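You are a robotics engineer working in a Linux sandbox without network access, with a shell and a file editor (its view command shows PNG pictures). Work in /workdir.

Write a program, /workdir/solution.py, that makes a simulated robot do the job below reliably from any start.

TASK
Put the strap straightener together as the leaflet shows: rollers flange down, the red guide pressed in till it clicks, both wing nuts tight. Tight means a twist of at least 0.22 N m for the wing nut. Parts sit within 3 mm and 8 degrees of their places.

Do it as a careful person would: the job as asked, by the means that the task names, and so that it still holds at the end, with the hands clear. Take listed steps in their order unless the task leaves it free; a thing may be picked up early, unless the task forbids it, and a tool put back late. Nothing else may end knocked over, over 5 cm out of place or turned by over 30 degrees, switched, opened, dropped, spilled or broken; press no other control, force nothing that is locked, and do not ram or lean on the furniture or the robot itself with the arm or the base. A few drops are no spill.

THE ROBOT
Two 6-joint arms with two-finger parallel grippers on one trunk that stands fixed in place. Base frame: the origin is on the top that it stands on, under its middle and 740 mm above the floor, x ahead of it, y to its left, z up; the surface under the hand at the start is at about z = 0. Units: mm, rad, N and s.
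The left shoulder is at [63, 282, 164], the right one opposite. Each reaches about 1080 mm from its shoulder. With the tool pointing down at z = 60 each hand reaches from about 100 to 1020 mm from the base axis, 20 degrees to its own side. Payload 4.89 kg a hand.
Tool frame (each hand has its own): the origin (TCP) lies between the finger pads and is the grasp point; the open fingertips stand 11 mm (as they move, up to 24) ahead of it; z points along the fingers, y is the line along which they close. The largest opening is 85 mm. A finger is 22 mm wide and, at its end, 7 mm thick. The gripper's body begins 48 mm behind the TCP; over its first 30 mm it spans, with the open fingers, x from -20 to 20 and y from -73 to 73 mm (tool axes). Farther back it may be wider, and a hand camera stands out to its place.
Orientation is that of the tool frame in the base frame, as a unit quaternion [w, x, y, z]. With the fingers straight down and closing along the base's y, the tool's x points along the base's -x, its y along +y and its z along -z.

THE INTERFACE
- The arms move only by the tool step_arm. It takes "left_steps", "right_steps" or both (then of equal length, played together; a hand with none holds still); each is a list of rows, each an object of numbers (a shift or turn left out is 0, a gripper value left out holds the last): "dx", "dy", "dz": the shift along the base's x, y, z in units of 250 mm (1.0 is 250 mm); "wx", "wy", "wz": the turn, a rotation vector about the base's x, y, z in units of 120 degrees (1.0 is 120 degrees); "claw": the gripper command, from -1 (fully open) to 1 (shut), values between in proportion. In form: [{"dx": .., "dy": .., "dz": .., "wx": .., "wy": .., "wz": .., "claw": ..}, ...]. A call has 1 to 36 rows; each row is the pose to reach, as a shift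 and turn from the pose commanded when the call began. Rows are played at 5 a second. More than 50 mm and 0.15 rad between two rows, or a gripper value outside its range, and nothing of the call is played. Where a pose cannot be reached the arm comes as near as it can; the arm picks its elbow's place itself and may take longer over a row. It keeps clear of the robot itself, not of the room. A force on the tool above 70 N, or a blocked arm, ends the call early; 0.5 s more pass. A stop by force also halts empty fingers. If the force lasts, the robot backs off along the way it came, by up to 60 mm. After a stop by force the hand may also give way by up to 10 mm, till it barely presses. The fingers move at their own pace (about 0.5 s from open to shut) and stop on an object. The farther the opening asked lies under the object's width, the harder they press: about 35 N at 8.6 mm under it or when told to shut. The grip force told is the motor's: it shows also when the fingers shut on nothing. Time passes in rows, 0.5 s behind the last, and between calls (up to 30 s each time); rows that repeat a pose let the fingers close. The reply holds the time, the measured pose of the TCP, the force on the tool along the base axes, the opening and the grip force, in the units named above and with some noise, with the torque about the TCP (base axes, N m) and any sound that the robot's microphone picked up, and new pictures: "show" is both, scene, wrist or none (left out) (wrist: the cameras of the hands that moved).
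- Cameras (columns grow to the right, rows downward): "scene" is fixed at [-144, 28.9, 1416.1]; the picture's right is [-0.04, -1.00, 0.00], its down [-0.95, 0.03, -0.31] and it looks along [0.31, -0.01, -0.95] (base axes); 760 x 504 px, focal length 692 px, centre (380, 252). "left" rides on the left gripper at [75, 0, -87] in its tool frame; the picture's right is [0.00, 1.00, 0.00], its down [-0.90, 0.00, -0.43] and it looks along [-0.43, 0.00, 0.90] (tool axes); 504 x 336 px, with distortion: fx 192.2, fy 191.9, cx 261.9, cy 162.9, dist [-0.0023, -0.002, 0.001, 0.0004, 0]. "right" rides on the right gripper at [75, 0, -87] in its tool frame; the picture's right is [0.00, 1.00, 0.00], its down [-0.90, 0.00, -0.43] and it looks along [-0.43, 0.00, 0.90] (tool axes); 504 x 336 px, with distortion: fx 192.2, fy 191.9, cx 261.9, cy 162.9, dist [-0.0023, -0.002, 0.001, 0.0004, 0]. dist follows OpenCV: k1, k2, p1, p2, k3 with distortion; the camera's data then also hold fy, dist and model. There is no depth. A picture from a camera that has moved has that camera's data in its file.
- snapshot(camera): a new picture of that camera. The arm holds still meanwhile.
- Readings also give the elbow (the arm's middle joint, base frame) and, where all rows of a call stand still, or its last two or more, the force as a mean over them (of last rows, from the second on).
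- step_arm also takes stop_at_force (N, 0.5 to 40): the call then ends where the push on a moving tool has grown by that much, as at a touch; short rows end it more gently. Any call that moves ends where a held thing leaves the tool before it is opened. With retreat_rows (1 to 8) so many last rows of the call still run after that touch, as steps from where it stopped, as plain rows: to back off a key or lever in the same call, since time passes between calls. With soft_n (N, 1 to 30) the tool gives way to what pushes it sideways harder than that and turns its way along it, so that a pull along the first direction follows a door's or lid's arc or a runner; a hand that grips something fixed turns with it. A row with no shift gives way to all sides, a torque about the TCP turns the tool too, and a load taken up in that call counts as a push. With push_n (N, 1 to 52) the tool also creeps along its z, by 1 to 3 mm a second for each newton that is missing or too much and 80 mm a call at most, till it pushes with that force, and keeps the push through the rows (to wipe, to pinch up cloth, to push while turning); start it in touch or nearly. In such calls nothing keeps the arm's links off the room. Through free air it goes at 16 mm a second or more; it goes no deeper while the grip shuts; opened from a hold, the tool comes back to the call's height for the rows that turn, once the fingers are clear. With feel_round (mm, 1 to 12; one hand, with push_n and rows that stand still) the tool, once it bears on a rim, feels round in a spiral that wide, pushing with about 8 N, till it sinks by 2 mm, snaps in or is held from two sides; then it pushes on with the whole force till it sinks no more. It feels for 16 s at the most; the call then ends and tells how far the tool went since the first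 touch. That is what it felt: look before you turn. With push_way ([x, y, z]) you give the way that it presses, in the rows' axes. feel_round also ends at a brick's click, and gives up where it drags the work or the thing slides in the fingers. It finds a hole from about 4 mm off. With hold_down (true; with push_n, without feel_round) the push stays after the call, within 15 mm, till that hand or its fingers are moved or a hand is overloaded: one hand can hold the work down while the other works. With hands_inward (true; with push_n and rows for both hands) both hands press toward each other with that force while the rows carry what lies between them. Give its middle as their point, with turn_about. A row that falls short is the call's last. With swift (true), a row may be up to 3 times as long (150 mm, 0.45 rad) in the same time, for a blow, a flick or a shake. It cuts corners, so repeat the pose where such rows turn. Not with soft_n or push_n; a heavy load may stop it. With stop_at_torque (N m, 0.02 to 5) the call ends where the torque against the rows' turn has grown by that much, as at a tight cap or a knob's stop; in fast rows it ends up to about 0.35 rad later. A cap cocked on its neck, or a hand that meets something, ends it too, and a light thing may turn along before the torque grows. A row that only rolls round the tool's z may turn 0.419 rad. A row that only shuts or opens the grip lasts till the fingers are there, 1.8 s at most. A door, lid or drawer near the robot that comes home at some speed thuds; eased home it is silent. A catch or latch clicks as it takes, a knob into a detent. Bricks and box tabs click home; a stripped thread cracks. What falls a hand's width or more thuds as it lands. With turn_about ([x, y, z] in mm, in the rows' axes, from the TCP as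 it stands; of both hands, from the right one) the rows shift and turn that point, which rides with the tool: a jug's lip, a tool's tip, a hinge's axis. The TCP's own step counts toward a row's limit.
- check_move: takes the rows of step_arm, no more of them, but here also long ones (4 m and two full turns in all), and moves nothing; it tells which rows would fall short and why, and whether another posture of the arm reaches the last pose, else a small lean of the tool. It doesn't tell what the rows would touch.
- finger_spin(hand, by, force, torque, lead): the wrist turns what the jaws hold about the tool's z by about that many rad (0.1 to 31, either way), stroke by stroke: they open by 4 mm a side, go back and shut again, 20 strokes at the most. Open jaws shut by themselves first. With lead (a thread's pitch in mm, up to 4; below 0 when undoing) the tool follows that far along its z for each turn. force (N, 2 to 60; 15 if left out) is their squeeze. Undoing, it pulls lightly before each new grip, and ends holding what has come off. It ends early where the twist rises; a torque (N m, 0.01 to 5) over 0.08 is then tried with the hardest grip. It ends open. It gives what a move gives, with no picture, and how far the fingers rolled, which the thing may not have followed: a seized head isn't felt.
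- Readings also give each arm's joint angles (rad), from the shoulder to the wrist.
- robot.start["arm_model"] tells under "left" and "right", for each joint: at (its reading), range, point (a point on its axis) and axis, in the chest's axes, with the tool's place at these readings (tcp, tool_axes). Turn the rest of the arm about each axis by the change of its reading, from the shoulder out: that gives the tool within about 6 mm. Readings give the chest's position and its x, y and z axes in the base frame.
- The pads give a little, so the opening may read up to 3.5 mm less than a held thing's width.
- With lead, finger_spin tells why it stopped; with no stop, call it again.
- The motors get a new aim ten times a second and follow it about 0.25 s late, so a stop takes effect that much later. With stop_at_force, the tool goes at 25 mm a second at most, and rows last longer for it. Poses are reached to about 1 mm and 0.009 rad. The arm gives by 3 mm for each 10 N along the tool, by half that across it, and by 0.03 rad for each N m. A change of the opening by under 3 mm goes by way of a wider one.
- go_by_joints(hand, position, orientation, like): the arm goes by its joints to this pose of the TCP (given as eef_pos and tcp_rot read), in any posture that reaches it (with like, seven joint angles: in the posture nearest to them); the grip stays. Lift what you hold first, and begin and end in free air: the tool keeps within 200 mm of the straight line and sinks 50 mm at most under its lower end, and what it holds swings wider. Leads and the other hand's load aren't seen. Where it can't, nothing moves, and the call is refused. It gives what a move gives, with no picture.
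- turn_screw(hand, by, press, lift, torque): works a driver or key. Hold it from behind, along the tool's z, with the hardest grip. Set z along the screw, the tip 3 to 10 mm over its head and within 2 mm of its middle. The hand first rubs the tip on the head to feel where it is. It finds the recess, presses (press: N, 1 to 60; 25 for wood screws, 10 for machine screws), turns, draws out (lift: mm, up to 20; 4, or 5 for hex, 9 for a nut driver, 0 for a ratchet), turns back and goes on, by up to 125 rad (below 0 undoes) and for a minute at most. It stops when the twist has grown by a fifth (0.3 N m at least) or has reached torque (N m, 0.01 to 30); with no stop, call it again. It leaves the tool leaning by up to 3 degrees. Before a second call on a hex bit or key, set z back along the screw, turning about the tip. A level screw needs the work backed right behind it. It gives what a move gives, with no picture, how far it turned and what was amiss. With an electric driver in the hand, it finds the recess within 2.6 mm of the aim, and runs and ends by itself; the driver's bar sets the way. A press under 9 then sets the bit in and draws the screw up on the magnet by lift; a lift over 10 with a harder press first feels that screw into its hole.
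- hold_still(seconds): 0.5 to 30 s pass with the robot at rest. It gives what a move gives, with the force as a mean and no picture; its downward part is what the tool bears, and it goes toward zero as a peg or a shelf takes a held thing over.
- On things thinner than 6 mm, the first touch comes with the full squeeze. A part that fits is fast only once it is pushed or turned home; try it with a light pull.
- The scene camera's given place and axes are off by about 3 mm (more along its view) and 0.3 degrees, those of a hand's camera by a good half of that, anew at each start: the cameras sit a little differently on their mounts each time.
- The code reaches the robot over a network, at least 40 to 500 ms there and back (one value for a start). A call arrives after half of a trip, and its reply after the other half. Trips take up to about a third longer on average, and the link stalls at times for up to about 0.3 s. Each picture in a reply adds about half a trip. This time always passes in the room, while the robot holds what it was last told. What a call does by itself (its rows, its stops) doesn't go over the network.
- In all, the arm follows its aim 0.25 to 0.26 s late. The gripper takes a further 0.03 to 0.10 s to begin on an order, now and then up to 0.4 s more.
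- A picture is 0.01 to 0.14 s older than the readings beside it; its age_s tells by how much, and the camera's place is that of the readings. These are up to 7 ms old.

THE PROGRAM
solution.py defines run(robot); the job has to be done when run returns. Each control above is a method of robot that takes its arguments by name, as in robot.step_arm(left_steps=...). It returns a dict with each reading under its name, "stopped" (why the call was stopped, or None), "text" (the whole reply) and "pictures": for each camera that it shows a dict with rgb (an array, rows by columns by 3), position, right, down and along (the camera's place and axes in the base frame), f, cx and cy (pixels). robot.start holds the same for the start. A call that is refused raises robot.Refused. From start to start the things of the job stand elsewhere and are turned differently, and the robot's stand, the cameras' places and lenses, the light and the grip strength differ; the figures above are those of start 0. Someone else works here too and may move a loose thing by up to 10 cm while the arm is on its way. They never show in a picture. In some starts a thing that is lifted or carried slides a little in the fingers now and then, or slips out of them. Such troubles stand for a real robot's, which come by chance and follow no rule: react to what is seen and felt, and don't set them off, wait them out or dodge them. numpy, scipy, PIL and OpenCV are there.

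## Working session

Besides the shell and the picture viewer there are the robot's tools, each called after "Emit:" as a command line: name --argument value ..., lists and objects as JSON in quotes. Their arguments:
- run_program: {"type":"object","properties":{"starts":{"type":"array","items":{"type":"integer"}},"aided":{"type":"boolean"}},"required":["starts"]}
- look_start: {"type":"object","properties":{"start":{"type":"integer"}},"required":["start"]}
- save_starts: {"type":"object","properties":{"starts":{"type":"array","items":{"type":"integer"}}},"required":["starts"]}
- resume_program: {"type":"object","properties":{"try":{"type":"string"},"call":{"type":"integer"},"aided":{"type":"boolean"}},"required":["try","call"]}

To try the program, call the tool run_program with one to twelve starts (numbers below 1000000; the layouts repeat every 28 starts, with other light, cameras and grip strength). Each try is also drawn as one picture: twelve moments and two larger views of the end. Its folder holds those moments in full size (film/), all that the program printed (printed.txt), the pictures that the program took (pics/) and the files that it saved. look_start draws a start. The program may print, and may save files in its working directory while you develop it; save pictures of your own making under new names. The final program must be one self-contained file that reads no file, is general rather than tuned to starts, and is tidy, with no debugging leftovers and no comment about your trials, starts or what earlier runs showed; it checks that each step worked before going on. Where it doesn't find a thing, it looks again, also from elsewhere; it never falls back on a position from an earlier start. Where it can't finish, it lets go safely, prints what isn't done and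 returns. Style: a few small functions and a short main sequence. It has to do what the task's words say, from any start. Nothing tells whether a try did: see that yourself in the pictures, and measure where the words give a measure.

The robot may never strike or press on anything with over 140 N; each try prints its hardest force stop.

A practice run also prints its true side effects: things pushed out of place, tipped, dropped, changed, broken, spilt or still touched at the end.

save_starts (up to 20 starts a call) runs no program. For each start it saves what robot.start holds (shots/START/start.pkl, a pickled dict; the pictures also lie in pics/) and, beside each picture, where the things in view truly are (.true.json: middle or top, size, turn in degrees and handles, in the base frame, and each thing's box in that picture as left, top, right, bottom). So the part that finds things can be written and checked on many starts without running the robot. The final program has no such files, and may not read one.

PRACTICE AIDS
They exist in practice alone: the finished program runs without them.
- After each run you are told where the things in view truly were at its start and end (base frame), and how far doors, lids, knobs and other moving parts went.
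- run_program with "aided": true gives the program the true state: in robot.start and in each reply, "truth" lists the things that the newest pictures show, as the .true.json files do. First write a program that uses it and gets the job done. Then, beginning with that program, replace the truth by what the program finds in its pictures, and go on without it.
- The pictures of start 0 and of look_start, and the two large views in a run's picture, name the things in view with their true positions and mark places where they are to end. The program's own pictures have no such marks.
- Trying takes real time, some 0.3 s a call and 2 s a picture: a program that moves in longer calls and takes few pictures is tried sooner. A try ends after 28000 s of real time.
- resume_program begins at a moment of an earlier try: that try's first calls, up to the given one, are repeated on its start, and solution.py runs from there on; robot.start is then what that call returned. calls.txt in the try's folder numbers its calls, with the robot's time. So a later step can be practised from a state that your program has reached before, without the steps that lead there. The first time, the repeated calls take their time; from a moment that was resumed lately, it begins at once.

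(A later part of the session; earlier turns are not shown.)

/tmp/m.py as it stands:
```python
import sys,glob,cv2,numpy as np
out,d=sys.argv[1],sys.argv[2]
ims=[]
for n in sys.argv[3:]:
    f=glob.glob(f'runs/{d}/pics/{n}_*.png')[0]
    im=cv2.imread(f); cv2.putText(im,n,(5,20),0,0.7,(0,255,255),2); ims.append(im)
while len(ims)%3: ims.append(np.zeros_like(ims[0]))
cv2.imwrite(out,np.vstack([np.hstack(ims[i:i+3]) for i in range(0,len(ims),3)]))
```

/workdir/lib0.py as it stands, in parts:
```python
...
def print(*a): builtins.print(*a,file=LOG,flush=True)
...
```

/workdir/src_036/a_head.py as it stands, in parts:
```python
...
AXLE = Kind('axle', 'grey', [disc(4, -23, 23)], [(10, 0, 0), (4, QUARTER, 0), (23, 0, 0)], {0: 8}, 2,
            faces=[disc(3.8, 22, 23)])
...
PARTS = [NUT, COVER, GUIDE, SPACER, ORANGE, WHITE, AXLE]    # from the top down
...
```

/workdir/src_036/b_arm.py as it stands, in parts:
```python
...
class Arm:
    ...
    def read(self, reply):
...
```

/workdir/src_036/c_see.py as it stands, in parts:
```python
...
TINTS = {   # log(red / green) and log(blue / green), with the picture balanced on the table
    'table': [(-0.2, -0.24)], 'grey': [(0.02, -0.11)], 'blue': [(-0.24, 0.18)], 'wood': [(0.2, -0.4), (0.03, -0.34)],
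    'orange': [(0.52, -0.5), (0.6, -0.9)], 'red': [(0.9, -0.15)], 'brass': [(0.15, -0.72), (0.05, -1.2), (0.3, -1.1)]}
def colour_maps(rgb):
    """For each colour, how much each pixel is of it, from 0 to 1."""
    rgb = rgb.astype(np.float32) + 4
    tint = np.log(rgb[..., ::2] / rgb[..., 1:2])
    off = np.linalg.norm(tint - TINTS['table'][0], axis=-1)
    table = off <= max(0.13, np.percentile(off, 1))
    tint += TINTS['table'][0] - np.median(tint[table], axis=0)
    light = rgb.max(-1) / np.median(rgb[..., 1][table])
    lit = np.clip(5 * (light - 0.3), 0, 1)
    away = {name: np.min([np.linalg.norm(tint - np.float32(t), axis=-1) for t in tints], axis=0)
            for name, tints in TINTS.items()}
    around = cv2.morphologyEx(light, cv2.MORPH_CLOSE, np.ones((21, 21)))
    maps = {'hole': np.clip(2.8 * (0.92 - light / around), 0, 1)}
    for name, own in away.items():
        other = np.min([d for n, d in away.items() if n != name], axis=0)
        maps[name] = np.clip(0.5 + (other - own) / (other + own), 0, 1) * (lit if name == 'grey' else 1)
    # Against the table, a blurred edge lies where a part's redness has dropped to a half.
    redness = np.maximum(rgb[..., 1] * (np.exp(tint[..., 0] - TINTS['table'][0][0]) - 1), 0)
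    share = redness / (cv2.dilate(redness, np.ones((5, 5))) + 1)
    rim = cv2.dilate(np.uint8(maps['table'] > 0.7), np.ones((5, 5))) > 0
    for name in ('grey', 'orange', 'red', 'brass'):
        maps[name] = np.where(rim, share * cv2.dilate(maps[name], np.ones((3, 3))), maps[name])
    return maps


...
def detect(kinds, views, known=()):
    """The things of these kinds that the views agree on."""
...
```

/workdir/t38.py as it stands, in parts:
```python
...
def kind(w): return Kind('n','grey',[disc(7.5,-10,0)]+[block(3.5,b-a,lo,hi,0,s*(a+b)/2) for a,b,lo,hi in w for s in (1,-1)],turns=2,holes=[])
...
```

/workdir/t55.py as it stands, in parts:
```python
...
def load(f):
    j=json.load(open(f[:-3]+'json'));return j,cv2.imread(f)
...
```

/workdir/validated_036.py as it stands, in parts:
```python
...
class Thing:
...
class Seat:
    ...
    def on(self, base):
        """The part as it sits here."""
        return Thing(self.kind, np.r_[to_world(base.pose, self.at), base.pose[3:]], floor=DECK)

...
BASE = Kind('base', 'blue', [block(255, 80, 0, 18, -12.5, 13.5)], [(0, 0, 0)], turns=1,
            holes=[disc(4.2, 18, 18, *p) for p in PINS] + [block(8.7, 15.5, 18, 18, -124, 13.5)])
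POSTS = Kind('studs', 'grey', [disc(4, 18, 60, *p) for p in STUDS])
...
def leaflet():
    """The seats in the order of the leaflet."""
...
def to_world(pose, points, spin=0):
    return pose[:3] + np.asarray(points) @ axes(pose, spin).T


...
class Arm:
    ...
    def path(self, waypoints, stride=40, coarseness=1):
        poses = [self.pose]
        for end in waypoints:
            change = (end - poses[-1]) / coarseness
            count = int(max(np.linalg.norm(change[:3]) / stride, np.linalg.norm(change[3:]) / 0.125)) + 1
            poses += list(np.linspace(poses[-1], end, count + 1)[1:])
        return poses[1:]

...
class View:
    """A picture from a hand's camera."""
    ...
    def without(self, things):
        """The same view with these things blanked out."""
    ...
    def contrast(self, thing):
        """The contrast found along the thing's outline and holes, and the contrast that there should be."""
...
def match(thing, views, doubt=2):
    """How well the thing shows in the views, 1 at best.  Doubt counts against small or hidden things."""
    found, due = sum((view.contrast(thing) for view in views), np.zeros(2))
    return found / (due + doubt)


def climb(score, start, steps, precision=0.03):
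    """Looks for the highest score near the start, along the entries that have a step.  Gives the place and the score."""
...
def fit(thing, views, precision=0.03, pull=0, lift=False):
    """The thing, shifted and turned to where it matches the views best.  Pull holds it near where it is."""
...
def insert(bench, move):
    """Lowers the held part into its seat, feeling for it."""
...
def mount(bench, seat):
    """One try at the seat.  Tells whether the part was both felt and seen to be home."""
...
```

View /workdir/runs/037_start86/film.png

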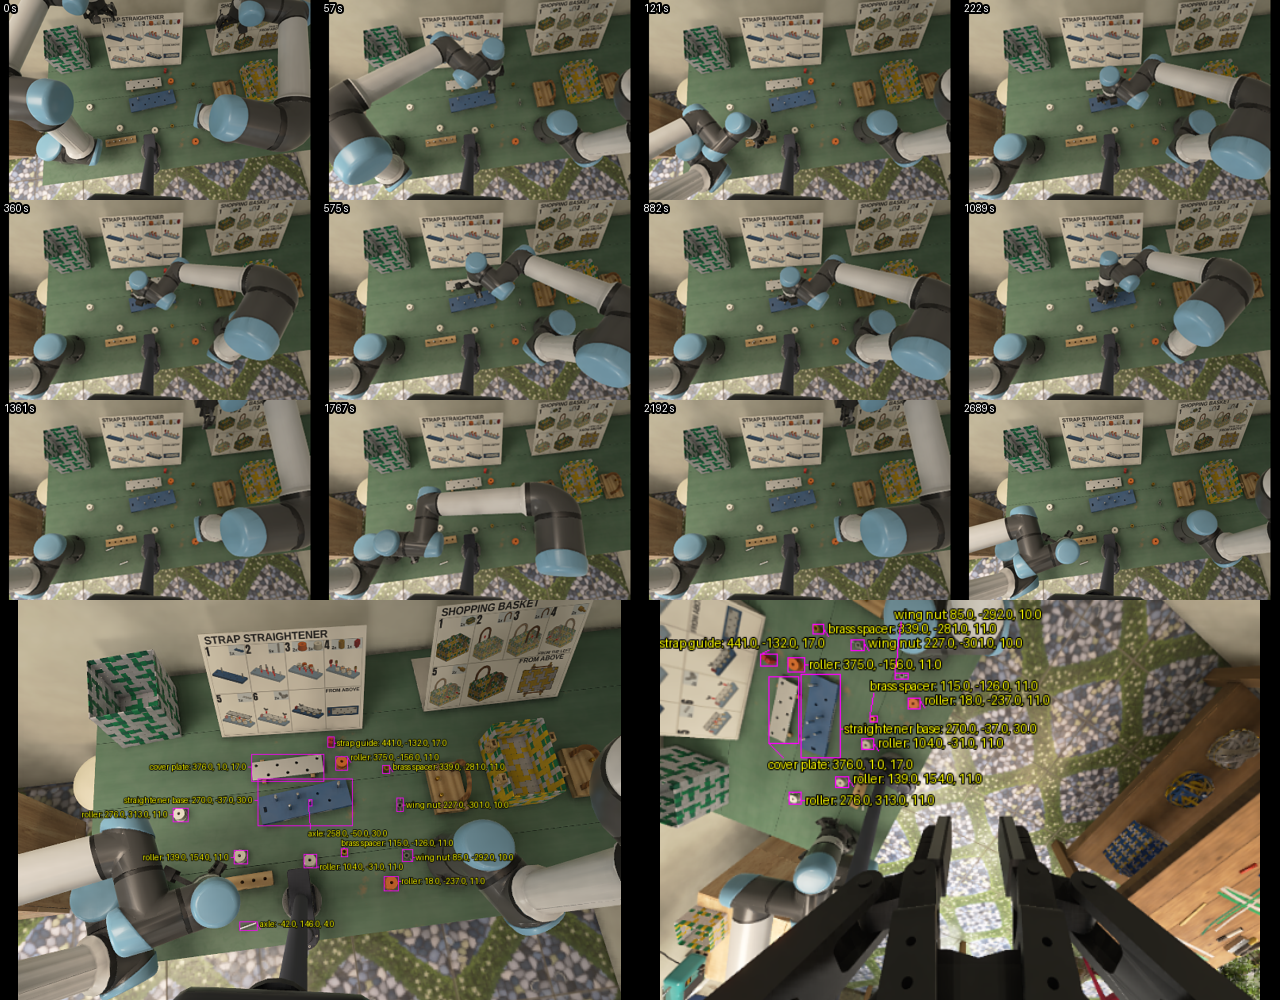

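```bash
cd /workdir && python /tmp/m.py v/s86.png 037_start86 163 166 169 173 185 193 203 224 230 238 295 321 && python /tmp/m.py v/s89.png 037_start89 511 521 524 539 542 548
cat > /tmp/c86.py <<'E'
import sys,json,glob,cv2,numpy as np,time
sys.path.insert(0,'/workdir')
from validated_036 import *
import validated_036 as S
class A: pass
def arm(): a=A();a.mount=np.zeros(3);return a
def view(d,n,a,opening):
    f=glob.glob(f'/workdir/runs/{d}/pics/{n:03d}_*.json')[0];j=json.load(open(f));j['rgb']=cv2.imread(f[:-4]+'png')[...,::-1].copy()
    C=np.array([j[k] for k in('right','down','along')]).T
    T=np.array([[0,1,0],[-.9004,0,-.435],[-.435,0,.9004]]).T
    R=C@T.T
    a.axes=R*[-1,1,-1];a.pose=np.r_[np.array(j['position'])-R@[75,0,-87],0,0];a.opening=opening
    return View(j,a)
if __name__=='__main__':
    d='037_start86'
    tb=np.r_[270,-37,0,np.radians(-84),0];tb[:3]=to_world(tb,[12.5,-13.5,0]);print('true',tb.round(2))
    for name,ns,op,filled in (('L',(11,15,19,22),85,0),('R',(163,166,169,173),85,3)):
        a=arm();vs=[view(d,n,a,op) for n in ns];base=Thing(BASE,tb.copy())
        mounted=[Thing(POSTS,base.pose)]+[s.on(base) for s in leaflet()[:filled]]
        print(name,'at truth',[round(match(base,[v]),2) for v in vs])
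        vs=[v.without(mounted) for v in vs]
        def score(values):
            a.mount[:]=values[5:];return match(Thing(BASE,values[:5]),vs)-2e-4*values[5:]@values[5:]
        values=np.r_[base.pose,a.mount]
        for _ in range(2): values,best=climb(score,values,[2,2,0,.01,0,2,2,2])
        print(name,values.round(2),best)
        if name=='R':
            for n in (193,238,244,328):
                v=view(d,n,a,8).without(mounted);b=fit(Thing(BASE,values[:5]),[v],pull=.03);print(n,b.pose.round(2),round(b.score,2),v.contrast(b))
            ims=[]
            for n in (163,166,193):
                v=view(d,n,a,8);ims.append(np.vstack([np.uint8(v.maps[c]*255) for c in('blue','grey','table')]))
            cv2.imwrite('/workdir/v/maps.png',np.hstack(ims))
E
python /tmp/c86.py
```

```text
true [257.88 -50.84   0.    -1.47   0.  ]
L at truth [np.float64(0.64), np.float64(0.8), np.float64(0.88), np.float64(0.58)]
L [ 2.5828e+02 -4.9910e+01  0.0000e+00 -1.4700e+00  0.0000e+00  6.0000e-02
  1.2200e+00  2.7000e-01] 0.9152773918808248
R at truth [np.float64(0.54), np.float64(0.3), np.float64(0.33), np.float64(0.43)]
R [ 2.5666e+02 -4.9890e+01  0.0000e+00 -1.4700e+00  0.0000e+00  2.0000e-02
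 -1.7700e+00  8.1000e-01] 0.6376401909774578
193 [256.64 -49.8    0.    -1.47   0.  ] 0.23 [ 80.74272919 352.40183258]
238 [256.09 -50.5    0.    -1.47   0.  ] 0.33 [217.11535645 610.79008484]
244 [256.26 -50.24   0.    -1.47   0.  ] 0.35 [221.73497009 605.82691956]
328 [256.51 -50.2    0.    -1.47   0.  ] 0.3 [191.6115799  612.41169739]
```

View /workdir/v/s86.png

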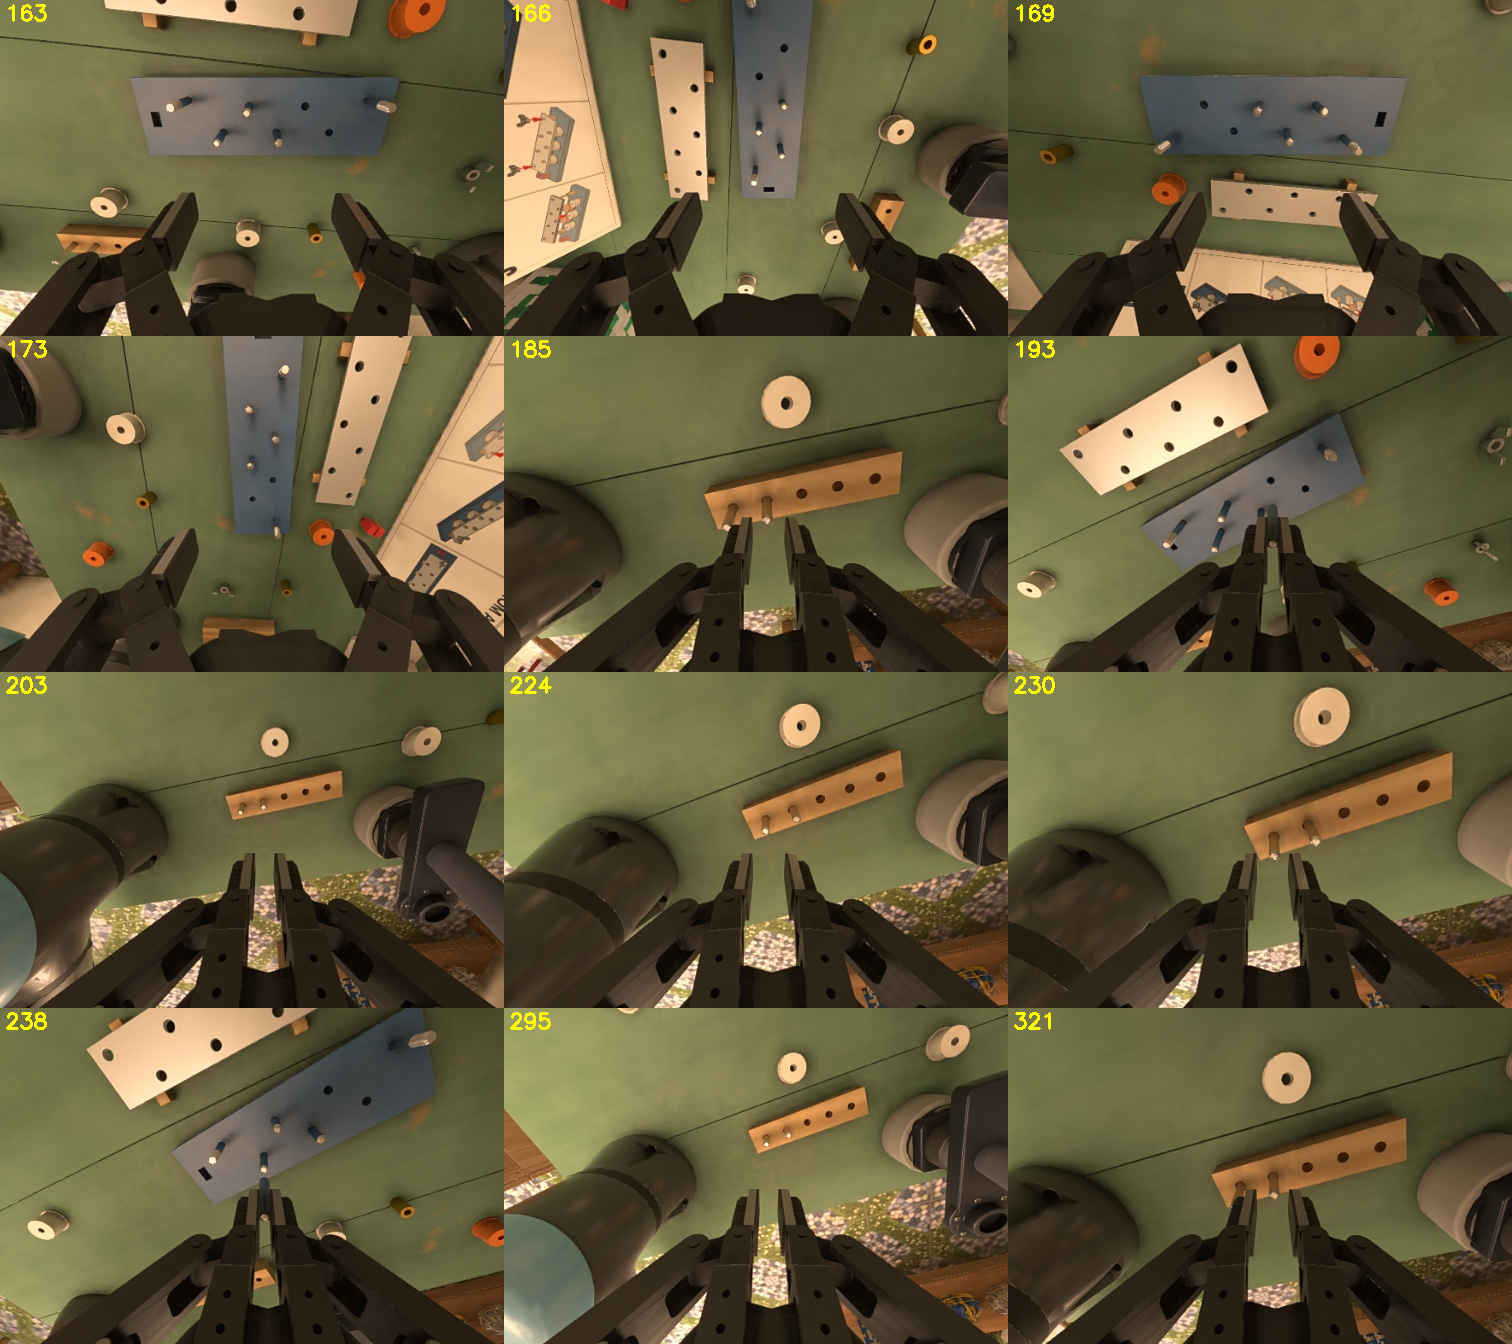

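View /workdir/v/maps.png

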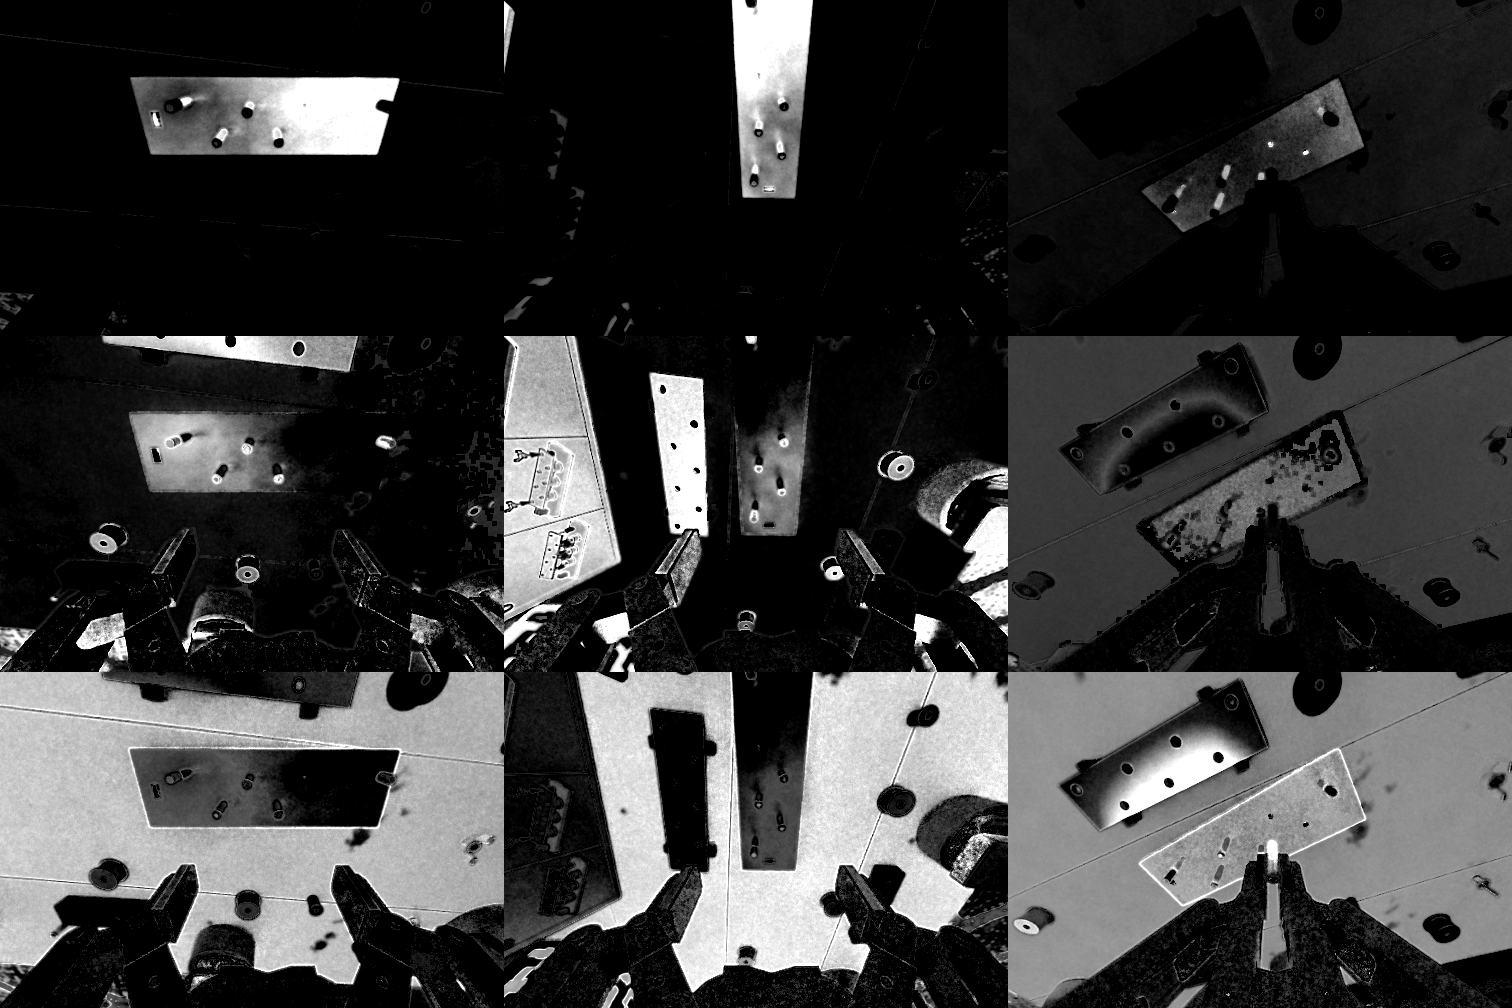

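View /workdir/v/s89.png

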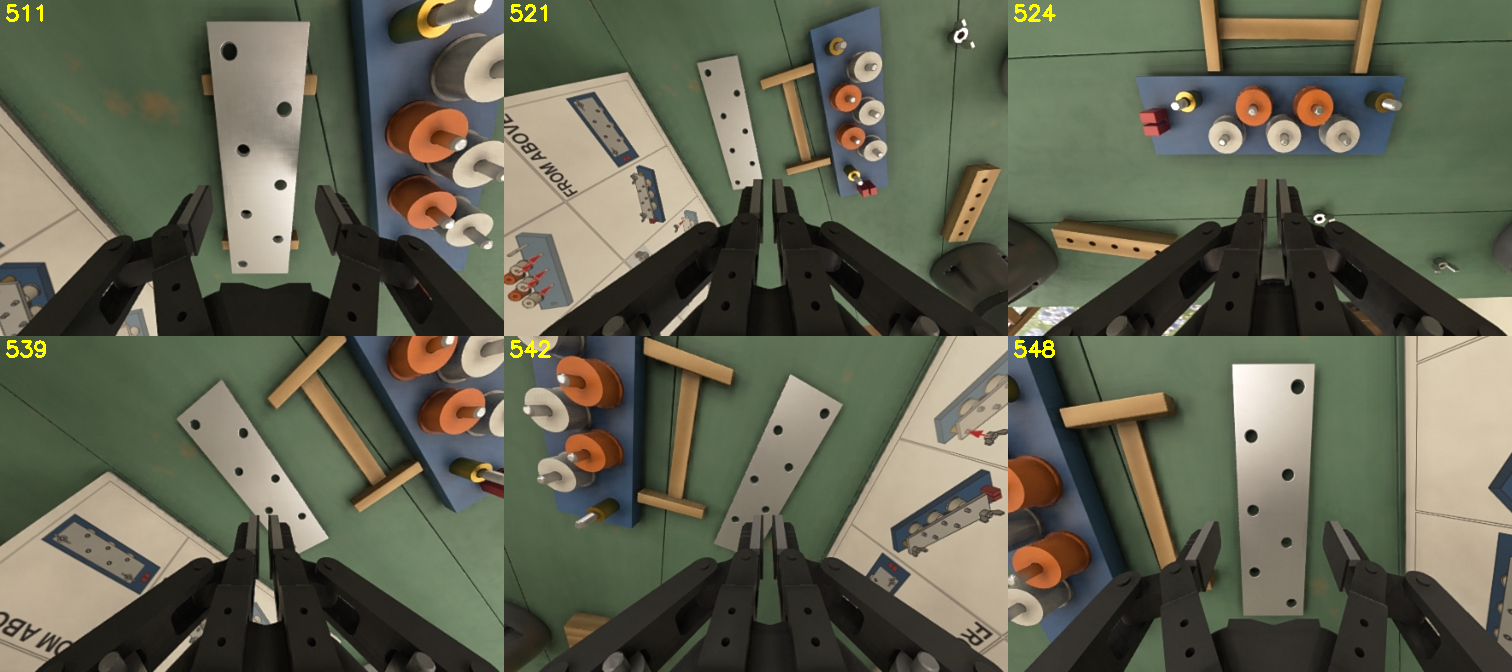

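```bash
cd /workdir && cat > /tmp/wb.py <<'E'
import glob,cv2,numpy as np,pickle
from multiprocessing import Pool
N=np.array([-.2,-.24],np.float32)
def old(tint,rgb):
    off=np.linalg.norm(tint-N,axis=-1);return np.median(tint[off<=max(.13,np.percentile(off,1))],axis=0)
def new(tint,rgb):
    # greenest common tint
    t=tint[rgb[...,1]>np.percentile(rgb[...,1],35)]
    c=t[t.sum(-1)<=np.percentile(t.sum(-1),25)]
    c=np.median(c,axis=0)
    for _ in range(2): c=np.median(tint[np.linalg.norm(tint-c,axis=-1)<.13],axis=0)
    return c
def new2(tint,rgb):
    c=N
    off=np.linalg.norm(tint-c,axis=-1);c=np.median(tint[off<=max(.13,np.percentile(off,15))],axis=0)
    off=np.linalg.norm(tint-c,axis=-1);return np.median(tint[off<=max(.13,np.percentile(off,1))],axis=0)
def job(k):
    d,h=k;out=[]
    fs=[f for f in sorted(glob.glob(f'{d}/pics/*_{h}.png')) if '/000_' not in f]
    for f in fs[::1 if d.endswith('86') else 2]:
        rgb=cv2.imread(f)[::3,::3,::-1].astype(np.float32)+4;tint=np.log(rgb[...,::2]/rgb[...,1:2])
        out.append([g(tint,rgb) for g in(old,new,new2)])
    return k,np.array(out)
if __name__=='__main__':
    ks=[(d,h) for d in sorted(glob.glob('runs/03[0367]_*')) for h in('left','right')]
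    R=[r for r in Pool().map(job,ks) if len(r[1])]
    tot=np.zeros(3);n=0
    for (d,h),o in R:
        m=np.median(o[:,1],axis=0);e=np.linalg.norm(o-m,axis=-1);bad=(e>.07).sum(0);tot+=bad;n+=len(o)
        if bad.any() or np.linalg.norm(m-N)>.12: print(d[5:],h[0],len(o),m.round(2),'bad',bad,'max',e.max(0).round(2),'med',np.median(e,axis=0).round(3))
    print(n,tot,len(R))
E
nproc; time python /tmp/wb.py
```

```text
2
037_start86 r 260 [ 0.01 -0.46] bad [235   0   0] max [0.34 0.04 0.04] med [0.193 0.009 0.009]
3083 [235.   0.   0.] 80
real	0m48.039s
user	0m54.043s
sys	0m3.041s
```

```bash
cd /workdir && python - <<'E'
p='src/c_see.py'
s=open(p).read()
old="    off = np.linalg.norm(tint - TINTS['table'][0], axis=-1)\n"
new=("    greenest = tint.sum(-1) <= np.percentile(tint.sum(-1), 25)    # the table, whatever the camera's cast\n"
     "    off = np.linalg.norm(tint - np.median(tint[greenest], axis=0), axis=-1)\n")
assert s.count(old)==1; open(p,'w').write(s.replace(old,new))
E
cat src/a_head.py src/b_arm.py src/c_see.py src/c_bench.py src/d_job.py > cand_038.py; diff cand_038.py validated_036.py
python - <<'E'
s=open('/tmp/wb.py').read()
a=s.index('def new2');b=s.index('def job')
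s=s[:a]+'''def new2(tint,rgb):
    g=tint.sum(-1)<=np.percentile(tint.sum(-1),25)
    off=np.linalg.norm(tint-np.median(tint[g],axis=0),axis=-1);return np.median(tint[off<=max(.13,np.percentile(off,1))],axis=0)
'''+s[b:]
s=s.replace("print(n,tot,len(R))","print(n,tot,len(R));D=np.concatenate([np.linalg.norm(o[:,2]-o[:,0],axis=-1) for k,o in R if not k[0].endswith('86')]);print(np.percentile(D,[50,90,99,100]).round(3))")
s=s.replace("else 2]","else 3]")
open('/tmp/wb.py','w').write(s)
s=open('/tmp/c86.py').read().replace('validated_036','cand_038')
s+='''
            for n,op in ((179,22),(185,22),(224,22),(230,22),(315,22),(321,22)):
                print(n,[(t.pose[:3].round(1).tolist(),round(t.score,2)) for t in detect([AXLE],[view(d,n,a,op)])])
            vs=[view(d,n,a,22) for n in (632,635,638,641,644,647)]
            for t in detect(PARTS,vs): print(t.kind.name,t.pose.round(1).tolist(),round(t.score,2))
'''
open('/tmp/c86.py','w').write(s)
E
(python /tmp/c86.py > /tmp/c86.out 2>&1 &) ; python /tmp/wb.py; sleep 2; cat /tmp/c86.out
```

```text
392,393c392
<     greenest = tint.sum(-1) <= np.percentile(tint.sum(-1), 25)    # the table, whatever the camera's cast
<     off = np.linalg.norm(tint - np.median(tint[greenest], axis=0), axis=-1)
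---
>     off = np.linalg.norm(tint - TINTS['table'][0], axis=-1)
037_start86 r 260 [ 0.01 -0.46] bad [235   0   0] max [0.34 0.04 0.04] med [0.193 0.009 0.009]
2172 [235.   0.   0.] 80
[0.001 0.003 0.009 0.035]
true [257.88 -50.84   0.    -1.47   0.  ]
L at truth [np.float64(0.64), np.float64(0.8), np.float64(0.88), np.float64(0.58)]
L [ 2.5831e+02 -4.9910e+01  0.0000e+00 -1.4700e+00  0.0000e+00 -3.0000e-02
  1.1900e+00  3.2000e-01] 0.9133481587507752
R at truth [np.float64(0.71), np.float64(0.39), np.float64(0.5), np.float64(0.66)]
R [256.84 -50.07   0.    -1.47   0.     0.59  -1.7   -1.33] 0.9000645791399813
193 [255.43 -50.09   0.    -1.47   0.  ] 0.74 [279.027565   353.94805908]
238 [255.96 -50.02   0.    -1.47   0.  ] 0.85 [539.77181244 615.66735077]
244 [256.   -50.03   0.    -1.47   0.  ] 0.86 [545.71756744 612.0438385 ]
328 [256.23 -50.16   0.    -1.47   0.  ] 0.87 [551.56642151 619.51507568]
179 [([66.3, 182.8, 28.0], np.float64(0.55)), ([65.2, 212.6, 28.0], np.float64(0.52))]
185 [([67.2, 183.1, 28.0], np.float64(0.51)), ([109.7, 31.7, 23.0], np.float64(0.44))]
224 [([66.4, 183.1, 28.0], np.float64(0.55)), ([65.9, 213.9, 28.0], np.float64(0.48))]
230 [([67.4, 183.3, 28.0], np.float64(0.67)), ([66.2, 214.1, 28.0], np.float64(0.51))]
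315 [([67.0, 183.6, 28.0], np.float64(0.63)), ([65.3, 213.6, 28.0], np.float64(0.56))]
321 [([67.9, 184.4, 28.0], np.float64(0.5))]
cover [375.1, 1.3, 17.0, 4.7, 0.0] 0.79
orange roller [17.0, -235.5, 10.5, 0.5, 0.0] 0.76
orange roller [374.0, -156.4, 10.5, 0.9, 0.0] 0.69
white roller [103.0, -30.3, 10.5, 0.5, 0.0] 0.68
white roller [138.2, 154.7, 10.5, 0.6, 0.0] 0.7
wing nut [84.0, -291.3, 10.0, 2.1, 0.0] 0.66
wing nut [226.2, -300.2, 10.0, 1.5, 0.0] 0.65
guide [440.3, -132.0, 16.5, 1.3, 0.0] 0.57
spacer [338.4, -280.4, 11.0, 1.5, 0.0] 0.55
white roller [276.1, 311.2, 10.5, 1.3, 0.0] 0.55
spacer [113.9, -124.7, 11.0, -0.3, 0.0] 0.56
axle [299.1, -135.4, 28.0, 1.6, 0.0] 0.65
axle [256.2, -49.5, 28.0, 1.3, 0.0] 0.67
axle [-44.6, 148.2, 4.0, 1.8, 1.6] 0.57
axle [280.9, -19.5, 28.0, 1.0, 0.0] 0.59
axle [281.4, 38.8, 28.0, 1.6, 0.0] 0.56
cover [567.2, -212.6, 3.0, -0.1, 0.0] 0.4
axle [250.4, 5.5, 28.0, 1.0, 0.0] 0.5
axle [-17.5, -360.7, 28.0, 1.0, 0.0] 0.36
```

View /workdir/v/maps.png

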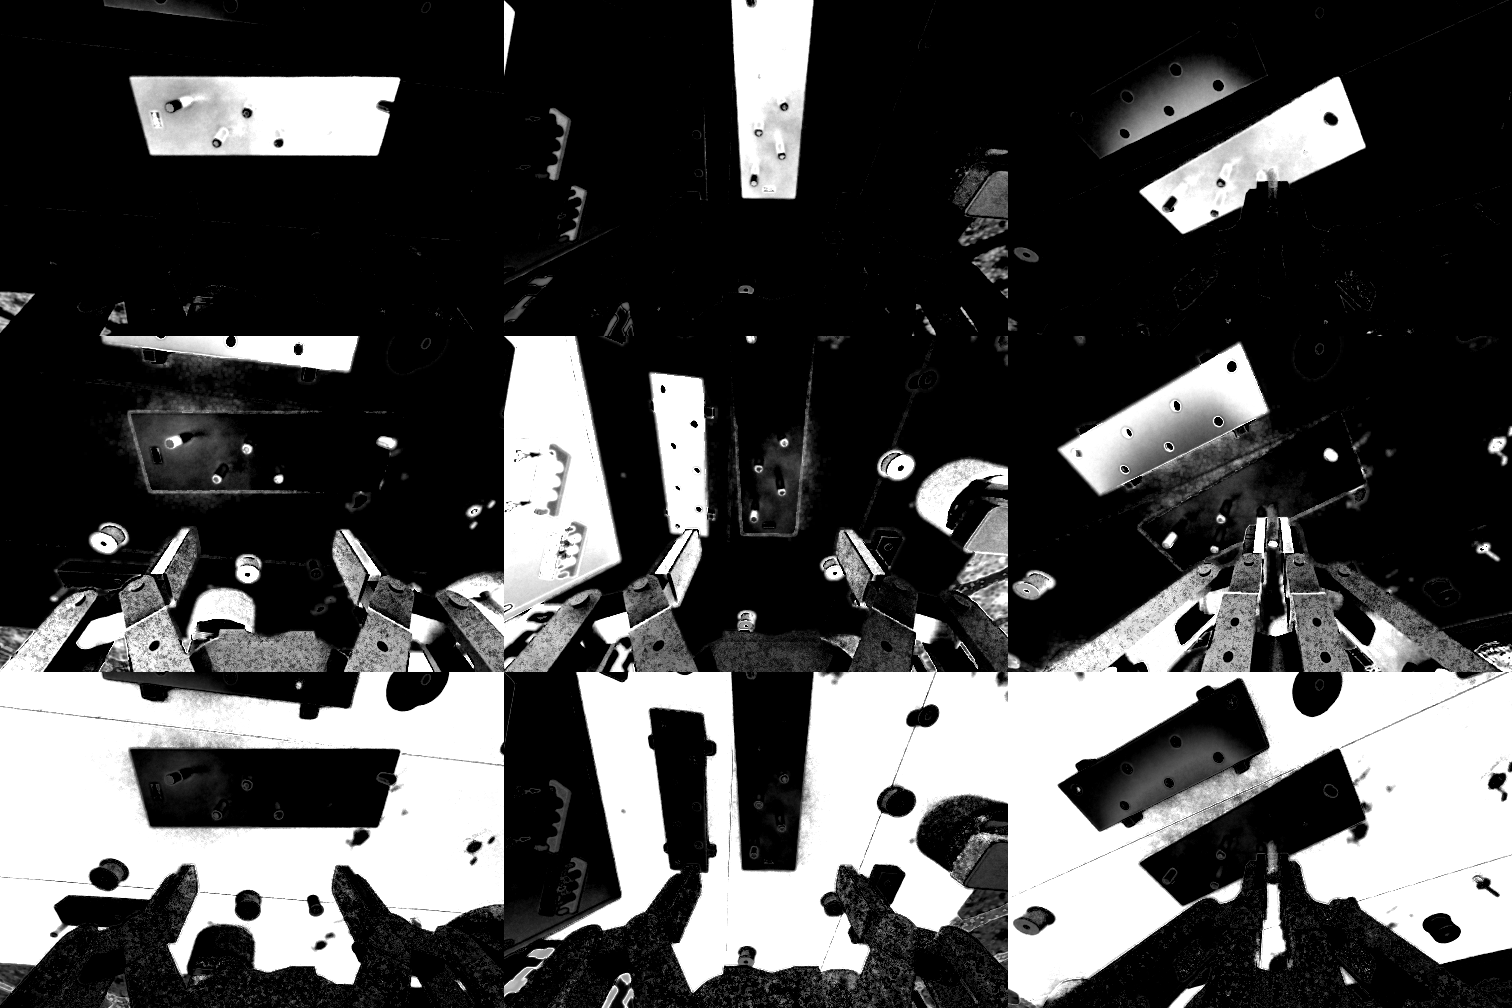

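```bash
cd /workdir && ./mk && cmp solution.py cand_038.py && rm -rf src_038 && cp -r src src_038 && grep -c "^def run" solution.py
```

```text
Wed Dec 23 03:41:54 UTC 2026
1
```

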